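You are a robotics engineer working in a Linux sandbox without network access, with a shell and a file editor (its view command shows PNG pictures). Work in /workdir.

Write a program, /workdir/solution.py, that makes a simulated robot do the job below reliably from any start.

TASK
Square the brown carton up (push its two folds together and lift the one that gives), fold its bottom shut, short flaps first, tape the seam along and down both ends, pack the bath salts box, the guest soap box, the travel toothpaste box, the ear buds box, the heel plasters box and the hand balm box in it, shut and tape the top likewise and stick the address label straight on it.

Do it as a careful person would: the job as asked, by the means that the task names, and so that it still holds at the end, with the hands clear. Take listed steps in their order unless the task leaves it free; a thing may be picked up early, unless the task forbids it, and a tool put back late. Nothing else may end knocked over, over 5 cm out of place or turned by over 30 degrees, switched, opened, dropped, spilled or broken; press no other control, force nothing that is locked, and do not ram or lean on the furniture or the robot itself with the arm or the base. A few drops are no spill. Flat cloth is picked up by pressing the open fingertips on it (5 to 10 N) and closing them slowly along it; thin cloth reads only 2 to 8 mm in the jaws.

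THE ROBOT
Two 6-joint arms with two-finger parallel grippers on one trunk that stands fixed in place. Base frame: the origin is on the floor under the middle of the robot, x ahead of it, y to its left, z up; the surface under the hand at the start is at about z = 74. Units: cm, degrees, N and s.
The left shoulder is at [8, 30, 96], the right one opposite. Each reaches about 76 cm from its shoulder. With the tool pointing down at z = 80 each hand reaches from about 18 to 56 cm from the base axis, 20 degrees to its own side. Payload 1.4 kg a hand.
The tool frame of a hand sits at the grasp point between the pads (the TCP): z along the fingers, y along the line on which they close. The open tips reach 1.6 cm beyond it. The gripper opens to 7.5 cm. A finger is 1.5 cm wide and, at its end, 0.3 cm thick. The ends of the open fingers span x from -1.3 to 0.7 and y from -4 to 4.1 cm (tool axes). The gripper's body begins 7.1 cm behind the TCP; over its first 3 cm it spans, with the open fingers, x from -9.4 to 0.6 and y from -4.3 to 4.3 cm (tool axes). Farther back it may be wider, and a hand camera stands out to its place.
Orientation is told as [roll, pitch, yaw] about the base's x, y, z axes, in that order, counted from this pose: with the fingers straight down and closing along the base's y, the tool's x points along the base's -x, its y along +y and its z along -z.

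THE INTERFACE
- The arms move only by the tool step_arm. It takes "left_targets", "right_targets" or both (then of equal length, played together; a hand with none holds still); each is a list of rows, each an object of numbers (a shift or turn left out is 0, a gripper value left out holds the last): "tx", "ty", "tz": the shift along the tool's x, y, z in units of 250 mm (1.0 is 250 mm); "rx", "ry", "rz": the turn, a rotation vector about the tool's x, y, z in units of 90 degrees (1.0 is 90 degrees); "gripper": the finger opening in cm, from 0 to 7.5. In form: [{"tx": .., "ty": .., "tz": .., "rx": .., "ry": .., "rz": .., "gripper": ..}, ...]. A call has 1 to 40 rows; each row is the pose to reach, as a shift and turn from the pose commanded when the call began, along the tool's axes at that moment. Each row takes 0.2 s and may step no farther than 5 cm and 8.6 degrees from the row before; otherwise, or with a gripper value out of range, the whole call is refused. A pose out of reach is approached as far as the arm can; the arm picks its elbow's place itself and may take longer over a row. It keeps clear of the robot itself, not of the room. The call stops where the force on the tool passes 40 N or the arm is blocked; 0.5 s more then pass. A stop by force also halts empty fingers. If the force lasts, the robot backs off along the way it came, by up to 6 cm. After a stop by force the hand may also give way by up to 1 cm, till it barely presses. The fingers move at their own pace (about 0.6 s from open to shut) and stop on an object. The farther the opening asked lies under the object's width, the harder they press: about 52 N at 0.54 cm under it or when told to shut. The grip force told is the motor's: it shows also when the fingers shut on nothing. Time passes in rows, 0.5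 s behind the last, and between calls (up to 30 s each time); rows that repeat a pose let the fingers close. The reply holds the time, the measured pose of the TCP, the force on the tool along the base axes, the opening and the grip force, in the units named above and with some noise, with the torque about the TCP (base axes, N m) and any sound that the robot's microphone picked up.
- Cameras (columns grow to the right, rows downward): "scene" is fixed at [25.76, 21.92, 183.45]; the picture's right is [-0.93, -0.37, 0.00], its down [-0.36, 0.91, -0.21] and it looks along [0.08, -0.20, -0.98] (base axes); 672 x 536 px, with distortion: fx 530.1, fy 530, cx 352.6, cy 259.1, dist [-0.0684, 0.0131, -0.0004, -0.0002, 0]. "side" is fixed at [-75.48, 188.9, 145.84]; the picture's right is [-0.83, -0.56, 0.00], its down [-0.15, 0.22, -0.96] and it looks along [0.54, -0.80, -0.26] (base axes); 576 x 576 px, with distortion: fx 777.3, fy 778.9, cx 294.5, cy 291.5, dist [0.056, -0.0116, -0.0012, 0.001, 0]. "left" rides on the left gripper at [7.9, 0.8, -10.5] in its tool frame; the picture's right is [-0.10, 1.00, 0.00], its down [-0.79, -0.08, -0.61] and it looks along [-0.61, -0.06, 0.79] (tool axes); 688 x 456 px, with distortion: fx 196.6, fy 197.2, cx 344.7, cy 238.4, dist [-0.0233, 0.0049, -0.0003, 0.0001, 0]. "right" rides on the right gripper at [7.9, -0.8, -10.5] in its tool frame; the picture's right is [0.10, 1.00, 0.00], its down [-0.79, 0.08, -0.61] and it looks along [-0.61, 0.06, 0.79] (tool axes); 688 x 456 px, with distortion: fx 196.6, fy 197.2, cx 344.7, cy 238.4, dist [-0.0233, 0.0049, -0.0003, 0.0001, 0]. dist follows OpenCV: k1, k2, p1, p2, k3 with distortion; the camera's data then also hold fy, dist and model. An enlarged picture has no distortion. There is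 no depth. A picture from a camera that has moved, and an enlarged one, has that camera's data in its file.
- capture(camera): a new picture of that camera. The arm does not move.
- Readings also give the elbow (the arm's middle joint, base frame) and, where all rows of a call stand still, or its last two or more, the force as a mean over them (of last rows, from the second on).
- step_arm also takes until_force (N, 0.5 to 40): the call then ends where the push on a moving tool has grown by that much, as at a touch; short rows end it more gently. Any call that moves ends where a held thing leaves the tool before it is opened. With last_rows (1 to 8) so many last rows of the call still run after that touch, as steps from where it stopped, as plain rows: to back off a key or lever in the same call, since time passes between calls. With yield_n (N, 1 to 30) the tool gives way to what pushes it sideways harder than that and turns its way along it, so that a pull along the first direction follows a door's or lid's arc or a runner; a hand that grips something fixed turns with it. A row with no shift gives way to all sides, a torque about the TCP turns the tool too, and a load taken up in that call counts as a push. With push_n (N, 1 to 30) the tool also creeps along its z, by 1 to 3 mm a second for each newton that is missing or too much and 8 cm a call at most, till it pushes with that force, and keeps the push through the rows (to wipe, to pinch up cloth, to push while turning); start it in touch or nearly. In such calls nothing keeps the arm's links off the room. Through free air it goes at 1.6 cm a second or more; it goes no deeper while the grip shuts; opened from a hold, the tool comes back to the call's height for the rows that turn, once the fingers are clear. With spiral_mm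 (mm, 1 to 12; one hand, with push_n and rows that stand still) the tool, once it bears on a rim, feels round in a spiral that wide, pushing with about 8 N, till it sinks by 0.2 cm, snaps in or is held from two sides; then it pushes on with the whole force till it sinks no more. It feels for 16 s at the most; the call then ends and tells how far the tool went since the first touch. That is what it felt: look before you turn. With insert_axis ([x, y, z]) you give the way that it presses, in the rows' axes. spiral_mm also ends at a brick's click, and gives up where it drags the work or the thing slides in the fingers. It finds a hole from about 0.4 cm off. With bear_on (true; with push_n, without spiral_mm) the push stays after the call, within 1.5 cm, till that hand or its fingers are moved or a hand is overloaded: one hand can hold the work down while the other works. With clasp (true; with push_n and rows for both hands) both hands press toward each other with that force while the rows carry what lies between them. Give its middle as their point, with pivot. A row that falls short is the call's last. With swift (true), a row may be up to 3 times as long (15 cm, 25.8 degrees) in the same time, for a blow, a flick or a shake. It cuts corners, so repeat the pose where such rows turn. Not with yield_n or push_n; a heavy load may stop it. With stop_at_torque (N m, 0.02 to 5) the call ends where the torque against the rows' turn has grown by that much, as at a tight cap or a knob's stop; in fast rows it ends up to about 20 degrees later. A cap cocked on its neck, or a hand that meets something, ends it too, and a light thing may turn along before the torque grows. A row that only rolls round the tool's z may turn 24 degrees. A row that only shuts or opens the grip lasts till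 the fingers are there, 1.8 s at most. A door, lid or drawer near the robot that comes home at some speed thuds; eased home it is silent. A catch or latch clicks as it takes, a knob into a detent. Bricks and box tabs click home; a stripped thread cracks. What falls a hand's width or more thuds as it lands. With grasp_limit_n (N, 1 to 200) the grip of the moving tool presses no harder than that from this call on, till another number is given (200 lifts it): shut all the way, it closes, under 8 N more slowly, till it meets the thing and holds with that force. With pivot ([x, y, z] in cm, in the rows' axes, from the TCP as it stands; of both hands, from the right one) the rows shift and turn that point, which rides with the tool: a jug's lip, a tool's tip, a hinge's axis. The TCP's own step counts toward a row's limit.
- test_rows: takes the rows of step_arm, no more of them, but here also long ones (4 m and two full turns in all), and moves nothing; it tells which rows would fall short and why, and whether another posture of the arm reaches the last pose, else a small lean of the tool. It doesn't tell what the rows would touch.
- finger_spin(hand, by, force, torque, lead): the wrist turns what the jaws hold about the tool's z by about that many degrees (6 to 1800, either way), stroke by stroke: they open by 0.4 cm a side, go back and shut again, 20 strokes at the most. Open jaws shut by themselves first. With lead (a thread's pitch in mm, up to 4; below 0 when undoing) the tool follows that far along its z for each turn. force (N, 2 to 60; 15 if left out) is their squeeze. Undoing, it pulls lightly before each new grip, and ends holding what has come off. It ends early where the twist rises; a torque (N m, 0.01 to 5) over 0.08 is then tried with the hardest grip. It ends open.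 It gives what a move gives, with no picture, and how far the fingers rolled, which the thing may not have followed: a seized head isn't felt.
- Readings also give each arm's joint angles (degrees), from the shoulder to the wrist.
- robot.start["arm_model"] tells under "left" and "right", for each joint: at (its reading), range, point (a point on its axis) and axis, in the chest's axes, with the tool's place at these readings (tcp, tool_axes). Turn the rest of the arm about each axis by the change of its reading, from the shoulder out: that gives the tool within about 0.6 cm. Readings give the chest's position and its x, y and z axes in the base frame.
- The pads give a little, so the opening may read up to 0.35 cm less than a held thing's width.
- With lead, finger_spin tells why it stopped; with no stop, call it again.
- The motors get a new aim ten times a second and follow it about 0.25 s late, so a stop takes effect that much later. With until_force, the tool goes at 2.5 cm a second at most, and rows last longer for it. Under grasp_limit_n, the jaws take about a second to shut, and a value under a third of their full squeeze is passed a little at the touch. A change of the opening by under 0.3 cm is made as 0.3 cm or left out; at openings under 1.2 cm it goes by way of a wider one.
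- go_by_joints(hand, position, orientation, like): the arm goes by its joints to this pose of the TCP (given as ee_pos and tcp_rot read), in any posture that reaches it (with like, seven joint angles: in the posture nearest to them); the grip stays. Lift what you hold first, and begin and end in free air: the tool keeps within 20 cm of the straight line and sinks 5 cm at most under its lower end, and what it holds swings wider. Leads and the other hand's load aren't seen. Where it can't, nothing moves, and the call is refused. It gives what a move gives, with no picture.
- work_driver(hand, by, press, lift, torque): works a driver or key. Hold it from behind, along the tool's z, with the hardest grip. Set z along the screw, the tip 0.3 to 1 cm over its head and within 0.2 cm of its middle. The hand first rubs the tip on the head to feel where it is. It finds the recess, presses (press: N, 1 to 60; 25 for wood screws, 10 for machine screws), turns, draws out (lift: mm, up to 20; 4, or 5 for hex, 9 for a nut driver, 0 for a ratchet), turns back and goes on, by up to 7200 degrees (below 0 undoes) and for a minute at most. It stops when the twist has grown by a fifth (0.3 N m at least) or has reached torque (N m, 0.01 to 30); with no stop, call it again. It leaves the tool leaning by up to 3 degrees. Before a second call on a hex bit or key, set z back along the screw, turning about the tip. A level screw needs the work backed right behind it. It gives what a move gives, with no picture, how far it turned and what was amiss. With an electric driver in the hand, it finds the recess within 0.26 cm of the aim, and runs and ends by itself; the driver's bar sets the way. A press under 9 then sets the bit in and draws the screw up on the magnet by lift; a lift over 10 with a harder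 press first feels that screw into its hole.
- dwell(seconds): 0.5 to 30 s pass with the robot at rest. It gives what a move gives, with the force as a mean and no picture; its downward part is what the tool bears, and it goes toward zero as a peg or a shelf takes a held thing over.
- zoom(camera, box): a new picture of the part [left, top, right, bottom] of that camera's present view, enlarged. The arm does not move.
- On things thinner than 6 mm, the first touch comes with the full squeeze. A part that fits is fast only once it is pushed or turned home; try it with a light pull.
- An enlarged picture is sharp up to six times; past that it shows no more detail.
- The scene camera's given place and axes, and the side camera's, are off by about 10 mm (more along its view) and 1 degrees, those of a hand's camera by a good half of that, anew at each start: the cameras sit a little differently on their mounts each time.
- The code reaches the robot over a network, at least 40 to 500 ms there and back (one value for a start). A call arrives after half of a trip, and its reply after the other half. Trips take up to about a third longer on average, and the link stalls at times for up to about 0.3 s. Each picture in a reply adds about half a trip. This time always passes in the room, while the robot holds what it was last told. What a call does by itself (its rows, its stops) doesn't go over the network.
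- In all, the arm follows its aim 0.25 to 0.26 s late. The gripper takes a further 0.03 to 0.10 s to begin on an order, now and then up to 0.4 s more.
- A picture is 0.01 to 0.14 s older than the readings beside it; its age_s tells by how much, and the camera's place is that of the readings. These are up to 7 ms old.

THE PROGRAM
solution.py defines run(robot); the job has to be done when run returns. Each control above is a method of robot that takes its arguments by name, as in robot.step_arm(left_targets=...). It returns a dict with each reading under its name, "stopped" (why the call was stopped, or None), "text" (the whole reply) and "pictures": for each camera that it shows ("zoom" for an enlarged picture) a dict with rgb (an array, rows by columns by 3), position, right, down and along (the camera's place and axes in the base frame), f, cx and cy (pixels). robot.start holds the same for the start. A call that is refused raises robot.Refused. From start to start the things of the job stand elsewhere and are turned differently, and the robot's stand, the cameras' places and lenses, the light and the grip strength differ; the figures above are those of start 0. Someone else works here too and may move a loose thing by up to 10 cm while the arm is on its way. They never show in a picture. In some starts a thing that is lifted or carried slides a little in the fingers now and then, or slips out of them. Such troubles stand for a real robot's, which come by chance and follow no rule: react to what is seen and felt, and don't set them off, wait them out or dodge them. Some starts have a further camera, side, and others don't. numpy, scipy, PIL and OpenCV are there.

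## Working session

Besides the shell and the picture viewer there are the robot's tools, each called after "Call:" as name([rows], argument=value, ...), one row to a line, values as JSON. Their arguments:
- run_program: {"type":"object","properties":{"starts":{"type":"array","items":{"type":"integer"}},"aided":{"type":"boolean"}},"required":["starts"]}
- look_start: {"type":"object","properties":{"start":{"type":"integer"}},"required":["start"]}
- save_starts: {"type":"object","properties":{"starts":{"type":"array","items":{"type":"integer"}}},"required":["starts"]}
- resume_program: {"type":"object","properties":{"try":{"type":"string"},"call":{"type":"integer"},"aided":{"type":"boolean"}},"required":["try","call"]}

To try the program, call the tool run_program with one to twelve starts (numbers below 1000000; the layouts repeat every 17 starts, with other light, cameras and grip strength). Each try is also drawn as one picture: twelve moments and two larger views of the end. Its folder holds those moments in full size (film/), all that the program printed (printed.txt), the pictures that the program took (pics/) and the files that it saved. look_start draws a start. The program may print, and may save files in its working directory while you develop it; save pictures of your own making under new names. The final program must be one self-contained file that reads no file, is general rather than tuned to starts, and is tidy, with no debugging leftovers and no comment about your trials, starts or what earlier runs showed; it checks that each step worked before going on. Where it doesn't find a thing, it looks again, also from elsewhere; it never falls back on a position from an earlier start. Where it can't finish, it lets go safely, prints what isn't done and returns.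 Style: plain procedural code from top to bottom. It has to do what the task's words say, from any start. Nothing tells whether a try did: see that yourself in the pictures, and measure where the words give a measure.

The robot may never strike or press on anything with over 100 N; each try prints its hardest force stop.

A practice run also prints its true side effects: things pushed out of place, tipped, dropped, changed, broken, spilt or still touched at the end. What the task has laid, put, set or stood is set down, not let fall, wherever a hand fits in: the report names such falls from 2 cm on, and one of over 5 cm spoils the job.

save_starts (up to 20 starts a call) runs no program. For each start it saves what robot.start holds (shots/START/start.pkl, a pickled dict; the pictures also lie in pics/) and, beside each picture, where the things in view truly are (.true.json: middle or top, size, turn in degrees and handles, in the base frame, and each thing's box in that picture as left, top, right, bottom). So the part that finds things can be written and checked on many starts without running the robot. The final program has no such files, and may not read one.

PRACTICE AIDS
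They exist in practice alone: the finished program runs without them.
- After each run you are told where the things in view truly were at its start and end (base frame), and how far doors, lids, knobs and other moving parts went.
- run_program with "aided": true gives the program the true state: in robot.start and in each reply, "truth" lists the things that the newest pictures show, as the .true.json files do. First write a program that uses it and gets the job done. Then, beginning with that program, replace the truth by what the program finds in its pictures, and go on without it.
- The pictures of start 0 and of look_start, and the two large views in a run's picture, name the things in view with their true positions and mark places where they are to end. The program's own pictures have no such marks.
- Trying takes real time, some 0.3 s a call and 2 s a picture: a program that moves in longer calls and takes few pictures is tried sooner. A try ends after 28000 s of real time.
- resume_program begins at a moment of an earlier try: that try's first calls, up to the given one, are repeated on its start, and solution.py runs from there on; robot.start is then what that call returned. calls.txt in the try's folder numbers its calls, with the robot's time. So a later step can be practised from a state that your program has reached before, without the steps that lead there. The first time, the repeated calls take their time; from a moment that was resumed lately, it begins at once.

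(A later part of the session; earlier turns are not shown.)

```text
truly, parts that move: brown carton left bottom flap turns from 90 (shut) to 0 (open) degrees: 0 at the start, 0 to 149.4 on the way, 89.7 at the end; brown carton front bottom flap turns from 90 (shut) to 0 (open) degrees: 0 at the start, -0.8 to 90.3 on the way, 90 at the end; brown carton left wall turns from 90 (shut) to 0 (open) degrees: 2 at the start, 2 to 135 on the way, 88.1 at the end; brown carton back bottom flap turns from 90 (shut) to 0 (open) degrees: 0 at the start, -12.1 to 90.4 on the way, 90 at the end; brown carton right bottom flap turns from 90 (shut) to 0 (open) degrees: -0 at the start, -0.1 to 151.5 on the way, 89.7 at the end; brown carton left top flap turns from 90 (shut) to 0 (open) degrees: 0 at the start, 0 to 131 on the way, 90 at the end; brown carton back wall turns from 90 (shut) to 0 (open) degrees: 178 at the start, 45 to 178 on the way, 91.9 at the end; brown carton back top flap turns from 90 (shut) to 0 (open) degrees: 0 at the start, -3.4 to 90.3 on the way, 90.2 at the end
633 pack the bath salts box Trouble: the bath salts box has moved
ALL DONE

start 143: the program ran to its end; ended at 2370 s after 965 calls; force stops 0; side effects: none; picture: runs/133_start143/film.png
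truly, at the start (base frame, cm): brown carton middle [38.1, 9.2, 74.2], turned -78.0 degrees; bath salts box middle [40.6, 51.7, 76.0], turned -42.0 degrees; brown carton inside top [33.7, 8.3, 81.8], turned -78.0 degrees; guest soap box middle [27.6, 51.5, 75.5], turned -87.0 degrees; travel toothpaste box middle [55.1, 23.8, 75.4], turned -69.0 degrees; ear buds box middle [63.3, -14.5, 75.9], turned 100.0 degrees; heel plasters box middle [32.1, 32.9, 75.2], turned 76.0 degrees; hand balm box middle [45.9, -24.6, 76.0], turned 106.0 degrees; address label middle [55.3, 41.4, 81.5], turned -101.0 degrees; red tape gun middle [46.8, -38.3, 76.9], turned -5.0 degrees; brown carton left wall middle [37.4, 12.7, 74.8], turned to 2.0 degrees (shut 90.0, open 0.0); brown carton left top flap middle [45.7, 14.4, 74.8], turned to 0.0 degrees (shut 90.0, open 0.0); label feeder middle [57.8, 40.9, 77.7], turned -101.0 degrees; brown carton left bottom flap middle [29.0, 10.9, 74.8], turned to 0.0 degrees (shut 90.0, open 0.0); brown carton front top flap middle [46.8, 11.1, 74.2], turned to 0.0 degrees (shut 90.0, open 0.0); brown carton front bottom flap middle [29.4, 7.4, 74.2], turned to 0.0 degrees (shut 90.0, open 0.0)
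truly, at the end (base frame, cm): brown carton middle [52.7, -1.5, 79.2], turned -29.0 degrees; bath salts box middle [49.8, -5.1, 76.6], turned 153.0 degrees; brown carton inside top [49.0, -8.3, 74.8], turned -29.0 degrees; guest soap box middle [53.6, -13.4, 76.2], turned 153.0 degrees; travel toothpaste box middle [43.6, -9.3, 76.1], turned 152.0 degrees; ear buds box middle [50.0, -6.0, 80.4], turned 58.0 degrees; heel plasters box middle [57.3, -8.4, 75.9], turned -27.0 degrees; hand balm box middle [46.6, -12.0, 79.6], turned -28.0 degrees; address label middle [51.1, -5.1, 84.5], turned -119.0 degrees; red tape gun middle [47.1, -38.7, 76.9], turned -6.0 degrees; brown carton back wall middle [45.8, -15.3, 79.2], turned to 92.4 degrees (shut 90.0, open 0.0); brown carton back top flap middle [47.7, -12.0, 84.3], turned to 90.2 degrees (shut 90.0, open 0.0); label feeder middle [57.8, 40.9, 77.7], turned -101.0 degrees; brown carton right top flap middle [55.6, -12.1, 83.9], turned to 90.0 degrees (shut 90.0, open 0.0); brown carton left top flap middle [42.9, -4.8, 83.9], turned to 90.0 degrees (shut 90.0, open 0.0); brown carton back bottom flap middle [47.7, -12.0, 74.2], turned to 90.0 degrees (shut 90.0, open 0.0)
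truly, parts that move: brown carton left wall turns from 90 (shut) to 0 (open) degrees: 2 at the start, 2 to 126 on the way, 87.6 at the end; brown carton left top flap turns from 90 (shut) to 0 (open) degrees: 0 at the start, -1.4 to 146.3 on the way, 90 at the end; brown carton left bottom flap turns from 90 (shut) to 0 (open) degrees: 0 at the start, -0.3 to 152.4 on the way, 89.7 at the end; brown carton front top flap turns from 90 (shut) to 0 (open) degrees: 0 at the start, -1.2 to 90.3 on the way, 90.3 at the end; brown carton front bottom flap turns from 90 (shut) to 0 (open) degrees: 0 at the start, -0.5 to 90.4 on the way, 90 at the end; brown carton back wall turns from 90 (shut) to 0 (open) degrees: 178 at the start, 54 to 178 on the way, 92.4 at the end; brown carton back bottom flap turns from 90 (shut) to 0 (open) degrees: 0 at the start, -11.6 to 90.3 on the way, 90 at the end; brown carton back top flap turns from 90 (shut) to 0 (open) degrees: 0 at the start, -4.1 to 90.3 on the way, 90.2 at the end
92 make room Trouble: a move was stopped
142 make room Trouble: the ear buds box has moved
solution.py:3153: RuntimeWarning: invalid value encountered in arccos
  return f"(hd {heading_of(z):.0f} lean {np.degrees(np.arccos(-z[2])):.0f} q {joints_at(hand, P)[3:].round(0)})"
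ALL DONE

start 144: the program ran to its end; ended at 2354 s after 1011 calls; force stops 0; side effects: none; picture: runs/133_start144/film.png
truly, at the start (base frame, cm): brown carton middle [49.9, -10.3, 74.2], turned -87.0 degrees; bath salts box middle [37.7, 11.4, 76.0], turned 80.0 degrees; brown carton inside top [45.4, -10.5, 81.8], turned -87.0 degrees; guest soap box middle [50.4, 34.3, 75.5], turned -117.0 degrees; travel toothpaste box middle [64.3, 13.2, 75.4], turned 22.0 degrees; ear buds box middle [68.9, -38.0, 75.9], turned 48.0 degrees; heel plasters box middle [69.1, -12.6, 75.2], turned -173.0 degrees; hand balm box middle [50.2, -40.0, 76.0], turned 30.0 degrees; address label middle [62.8, 25.8, 81.5], turned -65.0 degrees; brown carton back bottom flap middle [41.8, -25.7, 75.1], turned to 0.0 degrees (shut 90.0, open 0.0); brown carton right bottom flap middle [42.4, -29.2, 74.4], turned to -0.0 degrees (shut 90.0, open 0.0); brown carton front bottom flap middle [41.0, -10.8, 74.2], turned to 0.0 degrees (shut 90.0, open 0.0); brown carton left bottom flap middle [41.2, -7.2, 74.8], turned to 0.0 degrees (shut 90.0, open 0.0); brown carton back wall middle [50.7, -25.3, 75.1], turned to 178.0 degrees (shut 90.0, open 0.0); brown carton right wall middle [50.9, -28.8, 74.4], turned to 2.0 degrees (shut 90.0, open 0.0); brown carton left wall middle [49.7, -6.8, 74.8], turned to 2.0 degrees (shut 90.0, open 0.0)
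truly, at the end (base frame, cm): brown carton middle [52.2, -1.3, 79.2], turned -27.0 degrees; bath salts box middle [49.3, -5.1, 76.6], turned -25.0 degrees; brown carton inside top [48.7, -8.2, 74.8], turned -27.0 degrees; guest soap box middle [53.2, -13.3, 76.2], turned 153.0 degrees; travel toothpaste box middle [43.0, -9.2, 76.1], turned 154.0 degrees; ear buds box middle [49.5, -6.4, 80.4], turned 60.0 degrees; heel plasters box middle [57.0, -8.2, 75.9], turned 154.0 degrees; hand balm box middle [46.3, -12.2, 79.6], turned -24.0 degrees; address label middle [50.6, -4.9, 84.5], turned -117.0 degrees; brown carton back wall middle [45.7, -15.3, 79.2], turned to 91.9 degrees (shut 90.0, open 0.0); brown carton back top flap middle [47.4, -11.9, 84.3], turned to 90.3 degrees (shut 90.0, open 0.0); brown carton right top flap middle [55.5, -11.7, 83.9], turned to 90.0 degrees (shut 90.0, open 0.0); brown carton left top flap middle [42.4, -4.9, 83.9], turned to 90.0 degrees (shut 90.0, open 0.0); brown carton back bottom flap middle [47.4, -11.9, 74.2], turned to 90.0 degrees (shut 90.0, open 0.0); red tape gun middle [56.7, -53.7, 76.9], turned 9.0 degrees; brown carton front top flap middle [50.5, -4.8, 84.3], turned to 90.3 degrees (shut 90.0, open 0.0)
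truly, parts that move: brown carton back bottom flap turns from 90 (shut) to 0 (open) degrees: 0 at the start, -11.9 to 90.3 on the way, 90 at the end; brown carton right bottom flap turns from 90 (shut) to 0 (open) degrees: -0 at the start, -0 to 148.8 on the way, 89.7 at the end; brown carton front bottom flap turns from 90 (shut) to 0 (open) degrees: 0 at the start, -0.7 to 90.3 on the way, 90 at the end; brown carton left bottom flap turns from 90 (shut) to 0 (open) degrees: 0 at the start, -0.7 to 144 on the way, 89.7 at the end; brown carton back wall turns from 90 (shut) to 0 (open) degrees: 178 at the start, 45 to 178 on the way, 91.9 at the end; brown carton right wall turns from 90 (shut) to 0 (open) degrees: 2 at the start, 2 to 135 on the way, 88.1 at the end; brown carton left wall turns from 90 (shut) to 0 (open) degrees: 2 at the start, 2 to 135 on the way, 88.1 at the end; brown carton left top flap turns from 90 (shut) to 0 (open) degrees: 0 at the start, 0 to 141.1 on the way, 90 at the end
ALL DONE

start 145: the program ran to its end; ended at 2494 s after 1035 calls; force stops 0; side effects: none; picture: runs/133_start145/film.png
truly, at the start (base frame, cm): brown carton middle [40.7, -9.2, 74.2], turned -97.0 degrees; bath salts box middle [35.6, 24.6, 76.0], turned 100.0 degrees; brown carton inside top [36.3, -8.6, 81.8], turned -97.0 degrees; guest soap box middle [64.8, 3.6, 75.5], turned -128.0 degrees; travel toothpaste box middle [42.5, 38.5, 75.4], turned 46.0 degrees; ear buds box middle [59.1, -33.4, 75.9], turned -145.0 degrees; heel plasters box middle [36.3, 8.7, 75.2], turned 22.0 degrees; hand balm box middle [32.0, -40.3, 76.0], turned -104.0 degrees; address label middle [58.5, 24.9, 81.5], turned -98.0 degrees; brown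 carton front bottom flap middle [31.9, -8.0, 74.2], turned to 0.0 degrees (shut 90.0, open 0.0); brown carton left bottom flap middle [32.8, -4.6, 74.8], turned to 0.0 degrees (shut 90.0, open 0.0); brown carton back bottom flap middle [30.0, -22.9, 75.1], turned to 0.0 degrees (shut 90.0, open 0.0); brown carton left wall middle [41.2, -5.7, 74.8], turned to 2.0 degrees (shut 90.0, open 0.0); brown carton back wall middle [38.8, -24.1, 75.1], turned to 178.0 degrees (shut 90.0, open 0.0); brown carton front top flap middle [49.6, -10.3, 74.2], turned to 0.0 degrees (shut 90.0, open 0.0); brown carton left top flap middle [49.6, -6.8, 74.8], turned to 0.0 degrees (shut 90.0, open 0.0)
truly, at the end (base frame, cm): brown carton middle [52.1, -1.6, 79.2], turned -29.0 degrees; bath salts box middle [49.0, -5.3, 76.6], turned -25.0 degrees; brown carton inside top [48.5, -8.4, 74.8], turned -29.0 degrees; guest soap box middle [52.9, -13.6, 76.2], turned 153.0 degrees; travel toothpaste box middle [42.9, -9.2, 76.1], turned 151.0 degrees; ear buds box middle [49.4, -6.8, 80.4], turned -119.0 degrees; heel plasters box middle [56.6, -8.8, 75.9], turned -29.0 degrees; hand balm box middle [46.1, -12.4, 79.6], turned -27.0 degrees; address label middle [50.0, -4.8, 84.6], turned -118.0 degrees; brown carton back wall middle [45.2, -15.4, 79.2], turned to 91.9 degrees (shut 90.0, open 0.0); brown carton back top flap middle [47.0, -12.0, 84.3], turned to 90.2 degrees (shut 90.0, open 0.0); brown carton right top flap middle [55.1, -12.1, 83.9], turned to 90.0 degrees (shut 90.0, open 0.0); brown carton left top flap middle [42.3, -4.9, 83.9], turned to 90.0 degrees (shut 90.0, open 0.0); label feeder middle [61.1, 24.6, 77.7], turned -98.0 degrees; brown carton back bottom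 flap middle [47.0, -12.0, 74.2], turned to 90.0 degrees (shut 90.0, open 0.0); brown carton front top flap middle [50.3, -5.0, 84.3], turned to 90.3 degrees (shut 90.0, open 0.0)
truly, parts that move: brown carton front bottom flap turns from 90 (shut) to 0 (open) degrees: 0 at the start, -1.4 to 90.3 on the way, 90 at the end; brown carton left bottom flap turns from 90 (shut) to 0 (open) degrees: 0 at the start, -0.3 to 150.2 on the way, 89.7 at the end; brown carton back bottom flap turns from 90 (shut) to 0 (open) degrees: 0 at the start, -12.4 to 90.4 on the way, 90 at the end; brown carton left wall turns from 90 (shut) to 0 (open) degrees: 2 at the start, 2 to 135 on the way, 88.1 at the end; brown carton back wall turns from 90 (shut) to 0 (open) degrees: 178 at the start, 45 to 178 on the way, 91.9 at the end; brown carton front top flap turns from 90 (shut) to 0 (open) degrees: 0 at the start, -1.7 to 90.3 on the way, 90.3 at the end; brown carton left top flap turns from 90 (shut) to 0 (open) degrees: 0 at the start, 0 to 131.7 on the way, 90 at the end; brown carton back top flap turns from 90 (shut) to 0 (open) degrees: 0 at the start, -3.1 to 90.3 on the way, 90.2 at the end
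641 pack the bath salts box Trouble: a move was stopped
ALL DONE

start 146: the program ran to its end; ended at 2299 s after 940 calls; force stops 0; side effects: none; picture: runs/133_start146/film.png
truly, at the start (base frame, cm): brown carton middle [30.2, -1.0, 74.2], turned -58.0 degrees; bath salts box middle [20.2, 40.5, 76.0], turned -99.0 degrees; brown carton inside top [26.4, -3.4, 81.8], turned -58.0 degrees; guest soap box middle [32.1, 34.9, 75.5], turned 103.0 degrees; travel toothpaste box middle [48.5, 16.3, 75.4], turned -30.0 degrees; ear buds box middle [52.0, 3.3, 75.9], turned 9.0 degrees; heel plasters box middle [22.9, 21.3, 75.2], turned -113.0 degrees; hand balm box middle [52.2, -30.2, 76.0], turned -179.0 degrees; address label middle [45.9, 34.7, 81.5], turned -82.0 degrees; brown carton left bottom flap middle [21.1, -2.6, 74.8], turned to 0.0 degrees (shut 90.0, open 0.0); brown carton front bottom flap middle [22.7, -5.7, 74.2], turned to 0.0 degrees (shut 90.0, open 0.0); brown carton left wall middle [28.3, 2.0, 74.8], turned to 2.0 degrees (shut 90.0, open 0.0); brown carton left top flap middle [35.5, 6.5, 74.8], turned to 0.0 degrees (shut 90.0, open 0.0); brown carton back bottom flap middle [30.7, -18.4, 75.1], turned to 0.0 degrees (shut 90.0, open 0.0); brown carton back wall middle [38.2, -13.6, 75.1], turned to 178.0 degrees (shut 90.0, open 0.0); label feeder middle [48.5, 35.1, 77.7], turned -82.0 degrees
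truly, at the end (base frame, cm): brown carton middle [50.8, -0.6, 79.2], turned -27.0 degrees; bath salts box middle [47.5, -4.4, 76.6], turned -32.0 degrees; brown carton inside top [47.2, -7.5, 74.8], turned -27.0 degrees; guest soap box middle [52.3, -12.8, 76.2], turned -33.0 degrees; travel toothpaste box middle [41.7, -8.5, 76.1], turned 151.0 degrees; ear buds box middle [48.2, -5.6, 80.4], turned 59.0 degrees; heel plasters box middle [55.5, -7.2, 75.9], turned 151.0 degrees; hand balm box middle [45.0, -11.3, 79.6], turned 154.0 degrees; address label middle [48.4, -4.1, 84.5], turned -118.0 degrees; red tape gun middle [39.0, -45.3, 76.9], turned 12.0 degrees; label feeder middle [48.5, 35.1, 77.7], turned -82.0 degrees; brown carton back wall middle [44.2, -14.5, 79.2], turned to 92.0 degrees (shut 90.0, open 0.0); brown carton back top flap middle [45.9, -11.1, 84.3], turned to 90.2 degrees (shut 90.0, open 0.0); brown carton right top flap middle [54.0, -11.1, 83.9], turned to 90.0 degrees (shut 90.0, open 0.0); brown carton left top flap middle [41.0, -4.1, 83.9], turned to 90.0 degrees (shut 90.0, open 0.0); brown carton back bottom flap middle [45.9, -11.1, 74.2], turned to 90.0 degrees (shut 90.0, open 0.0)
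truly, parts that move: brown carton left bottom flap turns from 90 (shut) to 0 (open) degrees: 0 at the start, 0 to 151.5 on the way, 89.7 at the end; brown carton front bottom flap turns from 90 (shut) to 0 (open) degrees: 0 at the start, -1.4 to 90.4 on the way, 90 at the end; brown carton left wall turns from 90 (shut) to 0 (open) degrees: 2 at the start, 2 to 135 on the way, 88 at the end; brown carton left top flap turns from 90 (shut) to 0 (open) degrees: 0 at the start, 0 to 131.7 on the way, 90 at the end; brown carton back bottom flap turns from 90 (shut) to 0 (open) degrees: 0 at the start, -13.2 to 90.4 on the way, 90 at the end; brown carton back wall turns from 90 (shut) to 0 (open) degrees: 178 at the start, 45 to 178 on the way, 92 at the end; brown carton front top flap turns from 90 (shut) to 0 (open) degrees: 0 at the start, -0.3 to 90.3 on the way, 90.3 at the end; brown carton back top flap turns from 90 (shut) to 0 (open) degrees: 0 at the start, -3.1 to 90.3 on the way, 90.2 at the end
112 make room Trouble: the travel toothpaste box has moved
ALL DONE

start 147: the program ran to its end; ended at 2292 s after 993 calls; force stops 0; side effects: none; picture: runs/133_start147/film.png
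truly, at the start (base frame, cm): brown carton middle [35.5, 11.6, 74.2], turned -84.0 degrees; bath salts box middle [33.5, 51.9, 76.0], turned 146.0 degrees; brown carton inside top [31.0, 11.1, 81.8], turned -84.0 degrees; guest soap box middle [32.4, 29.2, 75.5], turned 80.0 degrees; travel toothpaste box middle [34.2, 39.9, 75.4], turned 15.0 degrees; ear buds box middle [57.7, 4.2, 75.9], turned -167.0 degrees; heel plasters box middle [56.2, 21.4, 75.2], turned 22.0 degrees; hand balm box middle [26.8, -19.7, 76.0], turned 92.0 degrees; address label middle [50.1, 34.9, 81.5], turned -89.0 degrees; brown carton back bottom flap middle [28.3, -4.3, 75.1], turned to 0.0 degrees (shut 90.0, open 0.0); brown carton front bottom flap middle [26.6, 10.6, 74.2], turned to 0.0 degrees (shut 90.0, open 0.0); brown carton back wall middle [37.2, -3.3, 75.1], turned to 178.0 degrees (shut 90.0, open 0.0); brown carton left bottom flap middle [26.6, 14.1, 74.8], turned to 0.0 degrees (shut 90.0, open 0.0); brown carton left wall middle [35.1, 15.1, 74.8], turned to 2.0 degrees (shut 90.0, open 0.0); label feeder middle [52.7, 34.9, 77.7], turned -89.0 degrees; brown carton back top flap middle [46.0, -2.3, 75.1], turned to 0.0 degrees (shut 90.0, open 0.0)
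truly, at the end (base frame, cm): brown carton middle [52.6, -1.4, 79.2], turned -27.0 degrees; bath salts box middle [48.8, -5.4, 76.6], turned -25.0 degrees; brown carton inside top [49.1, -8.3, 74.8], turned -27.0 degrees; guest soap box middle [54.1, -13.6, 76.2], turned -32.0 degrees; travel toothpaste box middle [43.6, -9.2, 76.1], turned 153.0 degrees; ear buds box middle [49.6, -6.4, 80.4], turned -122.0 degrees; heel plasters box middle [57.1, -8.2, 75.9], turned -29.0 degrees; hand balm box middle [46.6, -12.6, 79.6], turned 153.0 degrees; address label middle [50.7, -5.0, 84.6], turned -118.0 degrees; red tape gun middle [44.9, -35.9, 76.9], turned 21.0 degrees; label feeder middle [52.7, 34.9, 77.7], turned -89.0 degrees; brown carton back wall middle [46.0, -15.3, 79.2], turned to 91.9 degrees (shut 90.0, open 0.0); brown carton back top flap middle [47.7, -11.9, 84.3], turned to 90.2 degrees (shut 90.0, open 0.0); brown carton right top flap middle [55.8, -11.8, 83.9], turned to 90.0 degrees (shut 90.0, open 0.0); brown carton left top flap middle [42.8, -4.9, 83.9], turned to 90.0 degrees (shut 90.0, open 0.0); brown carton back bottom flap middle [47.7, -11.9, 74.2], turned to 90.0 degrees (shut 90.0, open 0.0)
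truly, parts that move: brown carton back bottom flap turns from 90 (shut) to 0 (open) degrees: 0 at the start, -11.5 to 90.4 on the way, 90 at the end; brown carton front bottom flap turns from 90 (shut) to 0 (open) degrees: 0 at the start, -1.3 to 90.4 on the way, 90 at the end; brown carton back wall turns from 90 (shut) to 0 (open) degrees: 178 at the start, 45.1 to 178 on the way, 91.9 at the end; brown carton left bottom flap turns from 90 (shut) to 0 (open) degrees: 0 at the start, -0.1 to 150.8 on the way, 89.7 at the end; brown carton left wall turns from 90 (shut) to 0 (open) degrees: 2 at the start, 2 to 134.9 on the way, 88.1 at the end; brown carton back top flap turns from 90 (shut) to 0 (open) degrees: 0 at the start, -4 to 90.3 on the way, 90.2 at the end; brown carton front top flap turns from 90 (shut) to 0 (open) degrees: 0 at the start, -1.7 to 90.3 on the way, 90.3 at the end; brown carton left top flap turns from 90 (shut) to 0 (open) degrees: 0 at the start, 0 to 131.1 on the way, 90 at the end
618 pack the bath salts box Trouble: a move was stopped
688 pack the hand balm box Trouble: the hand balm box has moved
solution.py:3153: RuntimeWarning: invalid value encountered in arccos
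  return f"(hd {heading_of(z):.0f} lean {np.degrees(np.arccos(-z[2])):.0f} q {joints_at(hand, P)[3:].round(0)})"
ALL DONE

start 151: the program ran to its end; ended at 2228 s after 941 calls; force stops 0; side effects: none; picture: runs/133_start151/film.png
truly, at the start (base frame, cm): brown carton middle [43.4, 7.9, 74.2], turned -93.0 degrees; bath salts box middle [34.0, 47.4, 76.0], turned 15.0 degrees; brown carton inside top [38.9, 8.2, 81.8], turned -93.0 degrees; guest soap box middle [42.6, 27.7, 75.5], turned -23.0 degrees; travel toothpaste box middle [54.3, 49.5, 75.4], turned -22.0 degrees; ear buds box middle [67.0, -2.9, 75.9], turned -99.0 degrees; heel plasters box middle [42.6, 38.6, 75.2], turned 9.0 degrees; hand balm box middle [62.5, -12.2, 76.0], turned -179.0 degrees; address label middle [56.1, 34.1, 81.5], turned -115.0 degrees; brown carton back bottom flap middle [33.7, -6.6, 75.1], turned to 0.0 degrees (shut 90.0, open 0.0); brown carton right bottom flap middle [33.9, -10.1, 74.4], turned to -0.0 degrees (shut 90.0, open 0.0); brown carton back wall middle [42.6, -7.0, 75.1], turned to 178.0 degrees (shut 90.0, open 0.0); brown carton front bottom flap middle [34.5, 8.4, 74.2], turned to 0.0 degrees (shut 90.0, open 0.0); brown carton left bottom flap middle [35.1, 11.9, 74.8], turned to 0.0 degrees (shut 90.0, open 0.0); brown carton left wall middle [43.6, 11.4, 74.8], turned to 2.0 degrees (shut 90.0, open 0.0); brown carton back top flap middle [51.5, -7.5, 75.1], turned to 0.0 degrees (shut 90.0, open 0.0)
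truly, at the end (base frame, cm): brown carton middle [52.3, -1.1, 79.2], turned -26.0 degrees; bath salts box middle [49.0, -4.8, 76.6], turned -31.0 degrees; brown carton inside top [48.9, -8.0, 74.8], turned -26.0 degrees; guest soap box middle [54.0, -13.1, 76.2], turned -33.0 degrees; travel toothpaste box middle [43.1, -9.1, 76.1], turned 156.0 degrees; ear buds box middle [49.6, -5.8, 80.4], turned -117.0 degrees; heel plasters box middle [57.0, -7.9, 75.9], turned -26.0 degrees; hand balm box middle [46.4, -12.3, 79.6], turned 154.0 degrees; address label middle [50.7, -4.4, 84.5], turned -116.0 degrees; red tape gun middle [46.1, -42.2, 76.9], turned 0.0 degrees; brown carton back wall middle [45.9, -15.1, 79.2], turned to 92.0 degrees (shut 90.0, open 0.0); brown carton back top flap middle [47.6, -11.7, 84.3], turned to 90.2 degrees (shut 90.0, open 0.0); label feeder middle [58.5, 33.0, 77.7], turned -115.0 degrees; brown carton right top flap middle [55.6, -11.4, 83.9], turned to 90.0 degrees (shut 90.0, open 0.0); brown carton left top flap middle [42.5, -4.7, 83.9], turned to 90.0 degrees (shut 90.0, open 0.0); brown carton back bottom flap middle [47.6, -11.7, 74.2], turned to 90.0 degrees (shut 90.0, open 0.0)
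truly, parts that move: brown carton back bottom flap turns from 90 (shut) to 0 (open) degrees: 0 at the start, -10.9 to 90.3 on the way, 90 at the end; brown carton right bottom flap turns from 90 (shut) to 0 (open) degrees: -0 at the start, -0 to 149.2 on the way, 89.7 at the end; brown carton back wall turns from 90 (shut) to 0 (open) degrees: 178 at the start, 46.5 to 178 on the way, 92 at the end; brown carton front bottom flap turns from 90 (shut) to 0 (open) degrees: 0 at the start, -0.8 to 90.3 on the way, 90 at the end; brown carton left bottom flap turns from 90 (shut) to 0 (open) degrees: 0 at the start, 0 to 147.4 on the way, 89.7 at the end; brown carton left wall turns from 90 (shut) to 0 (open) degrees: 2 at the start, 2 to 133.5 on the way, 88 at the end; brown carton back top flap turns from 90 (shut) to 0 (open) degrees: 0 at the start, -3.9 to 90.3 on the way, 90.2 at the end; brown carton left top flap turns from 90 (shut) to 0 (open) degrees: 0 at the start, 0 to 131.2 on the way, 90 at the end
151 square the carton up Trouble: a place is out of reach
502 pack the heel plasters box Trouble: the heel plasters box has moved
solution.py:3153: RuntimeWarning: invalid value encountered in arccos
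  return f"(hd {heading_of(z):.0f} lean {np.degrees(np.arccos(-z[2])):.0f} q {joints_at(hand, P)[3:].round(0)})"
ALL DONE

start 152: the program ran to its end; ended at 2292 s after 898 calls; force stops 0; side effects: none; picture: runs/133_start152/film.png
truly, at the start (base frame, cm): brown carton middle [36.6, 10.4, 74.2], turned -105.0 degrees; bath salts box middle [34.6, 58.5, 76.0], turned 52.0 degrees; brown carton inside top [32.3, 11.6, 81.8], turned -105.0 degrees; guest soap box middle [25.4, 31.3, 75.5], turned -176.0 degrees; travel toothpaste box middle [51.7, 30.1, 75.4], turned -143.0 degrees; ear buds box middle [52.4, -9.7, 75.9], turned -122.0 degrees; heel plasters box middle [28.2, 44.5, 75.2], turned -124.0 degrees; hand balm box middle [24.6, -22.5, 76.0], turned 33.0 degrees; address label middle [44.9, 44.3, 81.5], turned -85.0 degrees; red tape gun middle [42.8, -36.1, 76.9], turned 8.0 degrees; label feeder middle [47.5, 44.5, 77.7], turned -85.0 degrees; brown carton left bottom flap middle [29.3, 16.0, 74.8], turned to 0.0 degrees (shut 90.0, open 0.0); brown carton left wall middle [37.5, 13.8, 74.8], turned to 2.0 degrees (shut 90.0, open 0.0); brown carton front bottom flap middle [28.0, 12.8, 74.2], turned to 0.0 degrees (shut 90.0, open 0.0); brown carton left top flap middle [45.7, 11.6, 74.8], turned to 0.0 degrees (shut 90.0, open 0.0); brown carton right top flap middle [39.9, -9.6, 74.4], turned to -0.0 degrees (shut 90.0, open 0.0)
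truly, at the end (base frame, cm): brown carton middle [50.9, -6.7, 79.2], turned -32.0 degrees; bath salts box middle [47.5, -10.0, 76.6], turned 152.0 degrees; brown carton inside top [46.8, -13.2, 74.8], turned -32.0 degrees; guest soap box middle [50.6, -18.5, 76.2], turned 148.0 degrees; travel toothpaste box middle [41.5, -13.8, 76.1], turned -32.0 degrees; ear buds box middle [47.9, -11.3, 80.4], turned -125.0 degrees; heel plasters box middle [55.0, -13.6, 75.9], turned 147.0 degrees; hand balm box middle [44.1, -16.7, 79.6], turned -30.0 degrees; address label middle [48.6, -10.5, 84.5], turned -124.0 degrees; red tape gun middle [42.9, -36.3, 76.9], turned 7.0 degrees; brown carton back top flap middle [45.2, -16.7, 84.3], turned to 90.2 degrees (shut 90.0, open 0.0); label feeder middle [47.5, 44.5, 77.7], turned -85.0 degrees; brown carton back wall middle [43.2, -20.0, 79.2], turned to 91.9 degrees (shut 90.0, open 0.0); brown carton right top flap middle [53.2, -17.3, 83.9], turned to 90.0 degrees (shut 90.0, open 0.0); brown carton left top flap middle [40.8, -9.3, 83.9], turned to 90.0 degrees (shut 90.0, open 0.0); brown carton front top flap middle [48.8, -9.9, 84.3], turned to 90.3 degrees (shut 90.0, open 0.0)
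truly, parts that move: brown carton left bottom flap turns from 90 (shut) to 0 (open) degrees: 0 at the start, 0 to 148.3 on the way, 89.7 at the end; brown carton left wall turns from 90 (shut) to 0 (open) degrees: 2 at the start, 2 to 133.8 on the way, 88.1 at the end; brown carton front bottom flap turns from 90 (shut) to 0 (open) degrees: 0 at the start, -1.1 to 90.3 on the way, 90 at the end; brown carton left top flap turns from 90 (shut) to 0 (open) degrees: 0 at the start, 0 to 131.8 on the way, 90 at the end; brown carton right top flap turns from 90 (shut) to 0 (open) degrees: -0 at the start, -0.9 to 143.5 on the way, 90 at the end; brown carton right wall turns from 90 (shut) to 0 (open) degrees: 2 at the start, 2 to 133.8 on the way, 88.1 at the end; brown carton back top flap turns from 90 (shut) to 0 (open) degrees: 0 at the start, -3 to 90.3 on the way, 90.2 at the end; brown carton back wall turns from 90 (shut) to 0 (open) degrees: 178 at the start, 46.2 to 178 on the way, 91.9 at the end
ALL DONE

start 154: the program ran to its end; ended at 2333 s after 961 calls; force stops 0; side effects: none; picture: runs/133_start154/film.png
truly, at the start (base frame, cm): brown carton middle [48.7, 7.1, 74.2], turned -86.0 degrees; bath salts box middle [40.3, 48.9, 76.0], turned -84.0 degrees; brown carton inside top [44.2, 6.7, 81.8], turned -86.0 degrees; guest soap box middle [49.9, 40.6, 75.5], turned 144.0 degrees; travel toothpaste box middle [69.3, 14.7, 75.4], turned -65.0 degrees; ear buds box middle [69.6, -2.4, 75.9], turned -159.0 degrees; heel plasters box middle [45.1, 27.2, 75.2], turned 50.0 degrees; hand balm box middle [56.5, -26.3, 76.0], turned 57.0 degrees; address label middle [61.7, 40.8, 81.5], turned -101.0 degrees; brown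 carton back bottom flap middle [40.9, -8.5, 75.1], turned to 0.0 degrees (shut 90.0, open 0.0); brown carton front bottom flap middle [39.8, 6.4, 74.2], turned to 0.0 degrees (shut 90.0, open 0.0); brown carton left bottom flap middle [40.0, 10.0, 74.8], turned to 0.0 degrees (shut 90.0, open 0.0); brown carton back wall middle [49.7, -7.9, 75.1], turned to 178.0 degrees (shut 90.0, open 0.0); brown carton left wall middle [48.4, 10.6, 74.8], turned to 2.0 degrees (shut 90.0, open 0.0); brown carton left top flap middle [56.9, 11.2, 74.8], turned to 0.0 degrees (shut 90.0, open 0.0); brown carton back top flap middle [58.6, -7.3, 75.1], turned to 0.0 degrees (shut 90.0, open 0.0)
truly, at the end (base frame, cm): brown carton middle [52.2, -1.2, 79.2], turned -28.0 degrees; bath salts box middle [48.9, -4.7, 76.6], turned -30.0 degrees; brown carton inside top [48.6, -8.0, 74.8], turned -28.0 degrees; guest soap box middle [53.7, -13.2, 76.2], turned 146.0 degrees; travel toothpaste box middle [43.0, -9.1, 76.1], turned 152.0 degrees; ear buds box middle [49.8, -5.8, 80.4], turned -117.0 degrees; heel plasters box middle [56.8, -8.0, 75.9], turned -28.0 degrees; hand balm box middle [46.2, -12.0, 79.6], turned 153.0 degrees; address label middle [50.8, -4.7, 84.5], turned -118.0 degrees; red tape gun middle [51.8, -39.7, 76.9], turned -8.0 degrees; brown carton back wall middle [45.5, -15.0, 79.2], turned to 91.9 degrees (shut 90.0, open 0.0); brown carton back top flap middle [47.2, -11.6, 84.3], turned to 90.2 degrees (shut 90.0, open 0.0); brown carton right top flap middle [55.3, -11.6, 83.9], turned to 90.0 degrees (shut 90.0, open 0.0); brown carton left top flap middle [42.4, -4.5, 83.9], turned to 90.0 degrees (shut 90.0, open 0.0); label feeder middle [64.2,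 40.3, 77.7], turned -101.0 degrees; brown carton back bottom flap middle [47.2, -11.6, 74.2], turned to 90.0 degrees (shut 90.0, open 0.0)
truly, parts that move: brown carton back bottom flap turns from 90 (shut) to 0 (open) degrees: 0 at the start, -11.5 to 90.4 on the way, 90 at the end; brown carton front bottom flap turns from 90 (shut) to 0 (open) degrees: 0 at the start, -1.1 to 90.3 on the way, 90 at the end; brown carton left bottom flap turns from 90 (shut) to 0 (open) degrees: 0 at the start, -0.1 to 149.7 on the way, 89.7 at the end; brown carton back wall turns from 90 (shut) to 0 (open) degrees: 178 at the start, 45.1 to 178 on the way, 91.9 at the end; brown carton left wall turns from 90 (shut) to 0 (open) degrees: 2 at the start, 2 to 134.9 on the way, 88.1 at the end; brown carton left top flap turns from 90 (shut) to 0 (open) degrees: 0 at the start, 0 to 131.1 on the way, 90 at the end; brown carton back top flap turns from 90 (shut) to 0 (open) degrees: 0 at the start, -3.7 to 90.3 on the way, 90.2 at the end; brown carton front top flap turns from 90 (shut) to 0 (open) degrees: 0 at the start, -1.6 to 90.3 on the way, 90.3 at the end
ALL DONE

start 155: the program ran to its end; ended at 2405 s after 1053 calls; force stops 0; side effects: none; picture: runs/133_start155/film.png
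truly, at the start (base frame, cm): brown carton middle [49.2, -9.2, 74.2], turned -91.0 degrees; bath salts box middle [39.9, 29.5, 76.0], turned -13.0 degrees; brown carton inside top [44.8, -9.1, 81.8], turned -91.0 degrees; guest soap box middle [36.9, 13.5, 75.5], turned 115.0 degrees; travel toothpaste box middle [67.2, 0.0, 75.4], turned -96.0 degrees; ear buds box middle [66.8, -37.4, 75.9], turned 73.0 degrees; heel plasters box middle [55.6, 15.0, 75.2], turned -94.0 degrees; hand balm box middle [42.9, -38.8, 76.0], turned 71.0 degrees; address label middle [64.7, 18.4, 81.5], turned -80.0 degrees; brown carton back bottom flap middle [40.1, -24.0, 75.1], turned to 0.0 degrees (shut 90.0, open 0.0); brown carton right bottom flap middle [40.5, -27.6, 74.4], turned to -0.0 degrees (shut 90.0, open 0.0); brown carton front bottom flap middle [40.3, -9.1, 74.2], turned to 0.0 degrees (shut 90.0, open 0.0); brown carton left bottom flap middle [40.8, -5.6, 74.8], turned to 0.0 degrees (shut 90.0, open 0.0); brown carton back wall middle [49.0, -24.2, 75.1], turned to 178.0 degrees (shut 90.0, open 0.0); brown carton left wall middle [49.3, -5.7, 74.8], turned to 2.0 degrees (shut 90.0, open 0.0); brown carton back top flap middle [57.9, -24.3, 75.1], turned to 0.0 degrees (shut 90.0, open 0.0)
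truly, at the end (base frame, cm): brown carton middle [52.3, -1.3, 79.2], turned -29.0 degrees; bath salts box middle [48.9, -4.6, 76.6], turned 147.0 degrees; brown carton inside top [48.6, -8.0, 74.8], turned -29.0 degrees; guest soap box middle [53.5, -13.1, 76.2], turned 143.0 degrees; travel toothpaste box middle [43.2, -8.4, 76.1], turned -23.0 degrees; ear buds box middle [49.3, -5.9, 80.4], turned -121.0 degrees; heel plasters box middle [56.7, -8.0, 75.9], turned -34.0 degrees; hand balm box middle [46.0, -12.2, 79.5], turned -29.0 degrees; address label middle [50.5, -4.5, 84.6], turned -119.0 degrees; brown carton back wall middle [45.3, -14.9, 79.2], turned to 91.9 degrees (shut 90.0, open 0.0); brown carton back top flap middle [47.1, -11.6, 84.3], turned to 90.3 degrees (shut 90.0, open 0.0); brown carton right top flap middle [55.2, -11.8, 83.9], turned to 90.0 degrees (shut 90.0, open 0.0); red tape gun middle [49.6, -56.0, 76.9], turned -20.0 degrees; brown carton left top flap middle [42.4, -4.4, 83.9], turned to 90.0 degrees (shut 90.0, open 0.0); brown carton back bottom flap middle [47.1, -11.6, 74.2], turned to 90.0 degrees (shut 90.0, open 0.0); brown carton right wall middle [58.6, -13.5, 79.2], turned to 88.1 degrees (shut 90.0, open 0.0)
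truly, parts that move: brown carton back bottom flap turns from 90 (shut) to 0 (open) degrees: 0 at the start, -11 to 90.4 on the way, 90 at the end; brown carton right bottom flap turns from 90 (shut) to 0 (open) degrees: -0 at the start, -0 to 149.2 on the way, 89.7 at the end; brown carton front bottom flap turns from 90 (shut) to 0 (open) degrees: 0 at the start, -1.3 to 90.4 on the way, 90 at the end; brown carton left bottom flap turns from 90 (shut) to 0 (open) degrees: 0 at the start, 0 to 152 on the way, 89.7 at the end; brown carton back wall turns from 90 (shut) to 0 (open) degrees: 178 at the start, 45 to 178 on the way, 91.9 at the end; brown carton left wall turns from 90 (shut) to 0 (open) degrees: 2 at the start, 2 to 135 on the way, 88.1 at the end; brown carton back top flap turns from 90 (shut) to 0 (open) degrees: 0 at the start, -3.9 to 90.3 on the way, 90.3 at the end; brown carton left top flap turns from 90 (shut) to 0 (open) degrees: 0 at the start, 0 to 131.4 on the way, 90 at the end
735 pack the ear buds box Trouble: a move was stopped
ALL DONE
```

```bash
cd /workdir; awk '$1>=880 && $1<=1075' runs/133_start141/log.txt | cut -c1-200 | head -120
```

```text
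881 carried th=87.4 bt=-1 fb=90 lb=90 lt=89 rt=87 [51.9, -1.8, 79.3] -30.0 90
888 TRACK true [48.4 -8.7 79.2] hd -30 up [-0. -0.  1.] th 87 bb=90 bt=-1 lt=89 rt=87 | prior (1.6,1.7,0.0) hd 3.7 sh 0  | seen (-0.1,0.0,0.0) hd -0.0 sh 0  0.88
888 slide left 11.4 (hd -30 lean 48 q [ 6. -3. -5.]) (hd -26 lean 48 q [ 6. -4. -7.])
894 TRACK true [48.4 -8.6 79.2] hd -30 up [-0. -0.  1.] th 87 bt=-1 fb=90 ft=-1 lb=90 lt=89 rt=87 | prior (-0.1,-0.0,-0.0) hd -0.0 sh 0  | seen (-0.1,0.0,-0.0) hd 0.1 sh 0  0.88
897 carried th=87.4 bt=-1 fb=90 lb=90 lt=89 rt=87 [52.0, -2.0, 79.3] -29.0 90
904 TRACK true [48.5 -8.8 79.2] hd -30 up [-0. -0.  1.] th 87 bb=90 bt=-1 lt=89 rt=87 | prior (1.5,1.8,-0.0) hd 3.7 sh 0  | seen (-0.1,0.0,-0.0) hd -0.1 sh 0  0.89
904 break long 2.3 (hd -30 lean 42 q [21. -2. -5.]) (hd -30 lean 42 q [ 15.  -7. -12.]) (hd 60 lean 16 q [ 61. -12.  43.]) (hd 60 lean 16 q [ 55. -11.  49.]) (hd 60 lean 60 q [-15. -47. -37.])
911 TRACK true [48.5 -8.8 79.2] hd -30 up [0. 0. 1.] th 87 bt=-1 fb=90 ft=-1 lt=89 rt=87 | prior (-0.1,0.0,-0.0) hd -0.1 sh 0  | seen (-0.0,0.1,-0.0) hd 0.1 sh 0  0.9
925 back th=87.6 bt=53 fb=90 ft=1 lt=89 rt=89 [51.8, -2.4, 79.2] -30.0 90
957 TRACK true [48.1 10.6 79.3] hd -9 up [ 0. -0.  1.] th 88 bt=53 fb=90 ft=-1 lb=90 lt=89 | prior (0.3,-19.3,-0.0) hd -20.6 sh 0 ft+38 | seen (-0.1,0.1,-0.0) hd -0.0 sh 0  0.89
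957 TROUBLE Trouble('the long flaps stand too far open') @ fold_long_flaps:2926 > require:190  th=87.6 bt=53 fb=90 ft=-1 lb=90 lt=89 [49.0, 18.2, 79.2] -9.0 90
963 TRACK true [48.1 10.6 79.3] hd -9 up [ 0. -0.  1.] th 88 bt=53 fb=90 ft=-1 lb=90 lt=89 | prior (-0.1,0.1,-0.0) hd -0.0 sh 0  | seen (-0.1,0.1,-0.0) hd -0.0 sh 0  0.89
964 first_good 27 0.6
964 slide left 10.1 (hd -10 lean 42 q [11. -2. -7.]) (hd -27 lean 42 q [20. -2. -8.])
970 TRACK true [48.1 10.6 79.2] hd -9 up [-0.  0.  1.] th 88 bt=53 fb=90 ft=-1 lb=90 lt=89 rt=89 | prior (-0.1,0.1,-0.0) hd -0.0 sh 0  | seen (-0.1,0.0,-0.0) hd 0.1 sh 0  0.88
973 carried th=87.6 bt=53 fb=90 ft=1 lt=89 rt=89 [51.2, 1.0, 79.2] -25.0 90
980 TRACK true [48.2 -6.1 79.2] hd -25 up [-0. -0.  1.] th 88 bb=90 bt=53 lt=89 rt=89 | prior (-0.2,-0.9,0.0) hd -1.3 sh 0  | seen (-0.1,-0.0,0.0) hd 0.1 sh -0  0.85
980 break long 0.6 (hd -25 lean 24 q [55. -1. -9.]) (hd -88 lean 43 q [ 43.  39. -19.]) (hd 65 lean 24 q [ 54. -20.  40.]) (hd 65 lean 24 q [ 46. -18.  46.]) (hd 65 lean 30 q [ 30. -23. -45.])
987 TRACK true [48.3 -6.1 79.2] hd -25 up [0. 0. 1.] th 88 bt=53 fb=90 ft=1 lt=89 rt=89 | prior (-0.1,-0.0,-0.0) hd 0.0 sh -0  | seen (-0.1,0.0,-0.0) hd 0.3 sh 0  0.88
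1000 back th=87.6 bt=52 fb=90 ft=-2 lt=89 rt=89 [49.9, -1.4, 79.2] -28.0 90
1013 TROUBLE Trouble('a move was stopped') @ fold_long_flaps:2924 > break_long_flaps:1740 > move:321 > play:347  th=87.6 bb=90 bt=52 fb=90 ft=-1 lt=89 rt=89 [50.7, 0.2, 79.2] -26.0 90
1025 TRACK true [47.6 -6.9 79.2] hd -26 up [-0.  0.  1.] th 88 bb=90 bt=52 lt=89 rt=89 | prior (0.6,0.8,-0.0) hd 1.8 sh 0  | seen (-0.1,-0.0,-0.0) hd -0.0 sh -0  0.89
1026 first_good 27 0.6
1026 break long 0.6 (hd -26 lean 24 q [56. -1. -8.]) (hd -89 lean 43 q [ 44.  39. -18.]) (hd 78 lean 25 q [ 60. -23.  38.]) (hd 78 lean 25 q [ 52. -22.  44.]) (hd 64 lean 30 q [ 29. -23. -44.])
1033 TRACK true [47.6 -6.9 79.2] hd -26 up [0. 0. 1.] th 88 bt=52 fb=90 ft=-1 lt=89 rt=89 | prior (-0.1,-0.0,-0.0) hd -0.1 sh -0  | seen (-0.1,0.1,-0.0) hd 0.1 sh 0  0.89
1046 back th=87.6 bt=32 fb=90 ft=-2 lt=89 rt=88 [49.6, -1.7, 79.3] -28.0 90
1072 TRACK true [ 45.9 -11.5  79.3] hd -21 up [-0.  0.  1.] th 88 bb=90 bt=52 lt=89 rt=89 | prior (1.6,4.7,-0.0) hd -4.9 sh 0  | seen (-0.1,-0.0,-0.0) hd 0.0 sh 0  0.94
1072 TROUBLE Trouble('the long flaps stand too far open') @ fold_long_flaps:2926 > require:190  th=87.5 bb=90 bt=52 lt=89 rt=89 [48.4, -4.2, 79.3] -21.0 90
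```

```bash
cd /workdir; sed -n 1,58p src/fold.py; sed -n 80,175p src/fold.py
```

```text
# ---------------------------------------------------------------- folding flaps

TIP_BALL = vec(-0.2, 0, 1.1)
FORK, SPREAD = 3.5, 6.5
BREAK_ANGLES = (0, 15, 30, 45, 60, 75, 90)
BREAK_REACH = (6.0, 6.0, 6.2, 6.3, 6.0, 5.6, 5.3)
INTO_PINCH, OVER_FLAP = -1.2 * Z, 3.0 * Z


def with_tip(pose, push, tip=TIP_BALL):
    """The same pose, pushing with the fingertips."""
    return placed(point_of(pose, tip), pose[1], tip, push)


def facing(face):
    pair = SHORT_FACES if face in SHORT_FACES else LONG_FACES
    return pair[face == pair[0]]


def outward(face):
    return S.pose["carton"][1] @ wall_frame(face, S.shear)[1]


def seam_direction():
    """The way that the tape runs: along the carton, from the robot's right to its left."""
    along = S.pose["carton"][1][:, 0]
    return along * np.sign(along[1])


def faces_for_hands(pair):
    """The face of a pair that lies on each hand's side."""
    left = max(pair, key=lambda face: outward(face)[1])
    return {"left": left, "right": facing(left)}


def note_flaps(pair, end, angle):
    S.flaps.update({(face, end): angle for face in pair})
    note_carton(S.pose["carton"])


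def flap_spot(face, end, angle, reach=None):
    """Where the middle of the fingertips lies when they touch a flap's outer face, and that face's normal."""
    pose = compose(S.pose["carton"], flap_frame(face, end, angle, S.shear))
    reach = np.interp(angle, BREAK_ANGLES, BREAK_REACH) if reach is None else reach
    return point_of(pose, vec(0, reach, 0.6 + WALL / 2)), pose[1][:, 2]


def folded_with(face, end):
    """A flap and those that it comes to lie on."""
    return [(face, end)] + [(short, end) for short in SHORT_FACES if face in LONG_FACES]


def flap_blocks(face, end, angle):
    return blocks_at(S.pose["carton"], [flap_block(face, end, angle, S.shear)])


def push_flap(hand, face, end, path, tip, holding):
    """Fold a flap as hard as it takes, while the other hand backs the light carton."""
    helper, out = other(hand), outward(face)
    push, held = 4.0 if face in SHORT_FACES else 6.0, where(helper)[0]
    for pose, angle in zip(path[1:], BREAK_ANGLES[1:]):
        normal = flap_spot(face, end, angle)[1]
        for _ in range(4):
            move(**{hand: [with_tip(pose, -push * normal, tip)], helper: [with_tip(holding, push * (normal @ out) * out)]}, step=1.0)
            slid = (where(helper)[0] - held) @ out
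            lag = (point_of(where(hand), tip) - point_of(pose, tip) - slid * out) @ normal + 0.08 * push
            push = np.clip(push + 1.8 * (lag - 0.4), 2.0, 18.0)
            if lag < 1.0:
                break


def fork_tip(flip):
    return vec(-0.2, flip * (FORK / 2 + 0.15), 1.3)


def fork_options(hand, face, end, angle, flip, rival, leans):
    """Poses in which the open fingers straddle a flap at this angle and the outer one's pad bears on it, and their margins."""
    slant, lean = grid(range(-60, 61, 6), leans)
    c, s = cos_sin(slant)
    R = S.pose["carton"][1] @ flap_frame(face, end, lean)[1] @ tool(vec(s, -c, 0), flip * Z)
    spot, normal = flap_spot(face, end, angle)
    poses = spot - 0.3 * normal - R @ fork_tip(flip), R
    margins = margin(hand, poses, hand_balls(FORK), room(*folded_with(face, end)), rival)
    return poses, margins if angle else np.minimum(margins, slack(hand, shifted(poses, OVER_FLAP)) / 6 + 0.5)


def plan_fork(hand, face, end, rival, first=(0,), later=range(-40, 1, 8)):
    """The pinch of a flap, the poses that fold it with the outer finger, and their least margin."""
    plans = [smoothest(hand, [fork_options(hand, face, end, angle, flip, rival, later if angle else first) for angle in BREAK_ANGLES])
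             for flip in (1, -1)]
    path, least = max(plans, key=lambda plan: plan[1])
    return shifted(path[0], (FORK / 2 - 0.15 - WALL / 2) * outward(face) + INTO_PINCH), path, least


def fork_flap(hand, face, end, path, holding):
    """Let go of a pinched flap and fold it."""
    fingers(**{hand: FORK})
    move(**{hand: path[:1]}, step=1.0)
    push_flap(hand, face, end, path, fork_tip(np.sign(path[0][1][:, 1] @ outward(face))), holding)


def plan_short_breaks(end):
    """The right hand's pinch of its short flap, each hand's poses that fold its flap, and the least margin."""
    faces = faces_for_hands(SHORT_FACES)
    rival = ghost(flap_spot(faces["right"], end, 0)[0], np.zeros(3))
    pinch, paths, margins = {}, {}, {}
    for hand in ("left", "right", "left"):
        pinch[hand], paths[hand], margins[hand] = plan_fork(hand, faces[hand], end, rival)
        rival = body_balls(hand, pinch[hand], hand_balls(0))
    return pinch["right"], paths, min(margins.values())


def break_short_flaps(end):
    """Fold the short flaps for the first time: the left one while the right one is pinched, which keeps the
    carton square, and the right one while the left hand backs the end wall."""
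    faces = faces_for_hands(SHORT_FACES)
    pinch, paths, least = plan_short_breaks(end)
    dbg("break short", least.round(1), *[desc(h, paths[h][k]) for h in HANDS for k in (0, -1)])
    stop, out = flap_spot(faces["left"], end, 0, -0.9)
    fingers(left=FORK, right=5)
    go("left", shifted(paths["left"][0], OVER_FLAP + out))
    go("right", shifted(pinch, OVER_FLAP - INTO_PINCH))
    stayed("carton")
    move([shifted(paths["left"][0], out)], [pinch], step=1.0)
    fingers(5, right=0)
    pinched("right")
    fork_flap("left", faces["left"], end, paths["left"], pinch)
    dbg(fl('left'))
    move(paths["left"][:2:-1] + [shifted(paths["left"][3], 3 * Z)], [pinch], step=1.5)
    note_flaps([faces["left"]], end, 45.0)
    backing, also = best_touch("left", stop, out, np.vstack([body_balls("right", pose, hand_balls(FORK)) for pose in paths["right"]]))
    dbg("backing", also, desc("left", backing))
    fingers(left=0)
    go("left", shifted(backing, 2.5 * out))
    move([backing], step=0.8)
    fork_flap("right", faces["right"], end, paths["right"], backing)
    dbg(fl('right'))
    move([backing, shifted(backing, 2.5 * out)], paths["right"][:2:-1] + [shifted(paths["right"][3], 3 * Z)], step=1.5)
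    note_flaps([faces["right"]], end, 45.0)


OVERBEND = (20, 55, 90, 120, 148)


def plan_overbend(end):
    """For each hand the poses that press its short flap deep into the carton, and the least margin."""
    faces = faces_for_hands(SHORT_FACES)
    blocks = room(*[(face, end) for face in SHORT_FACES])
    rivals = [ghost(flap_spot(faces["right"], end, angle)[0], outward(faces["right"])) for angle in OVERBEND]
    paths, margins = {}, {}
    for hand in 2 * HANDS:
        face = faces[hand]
```

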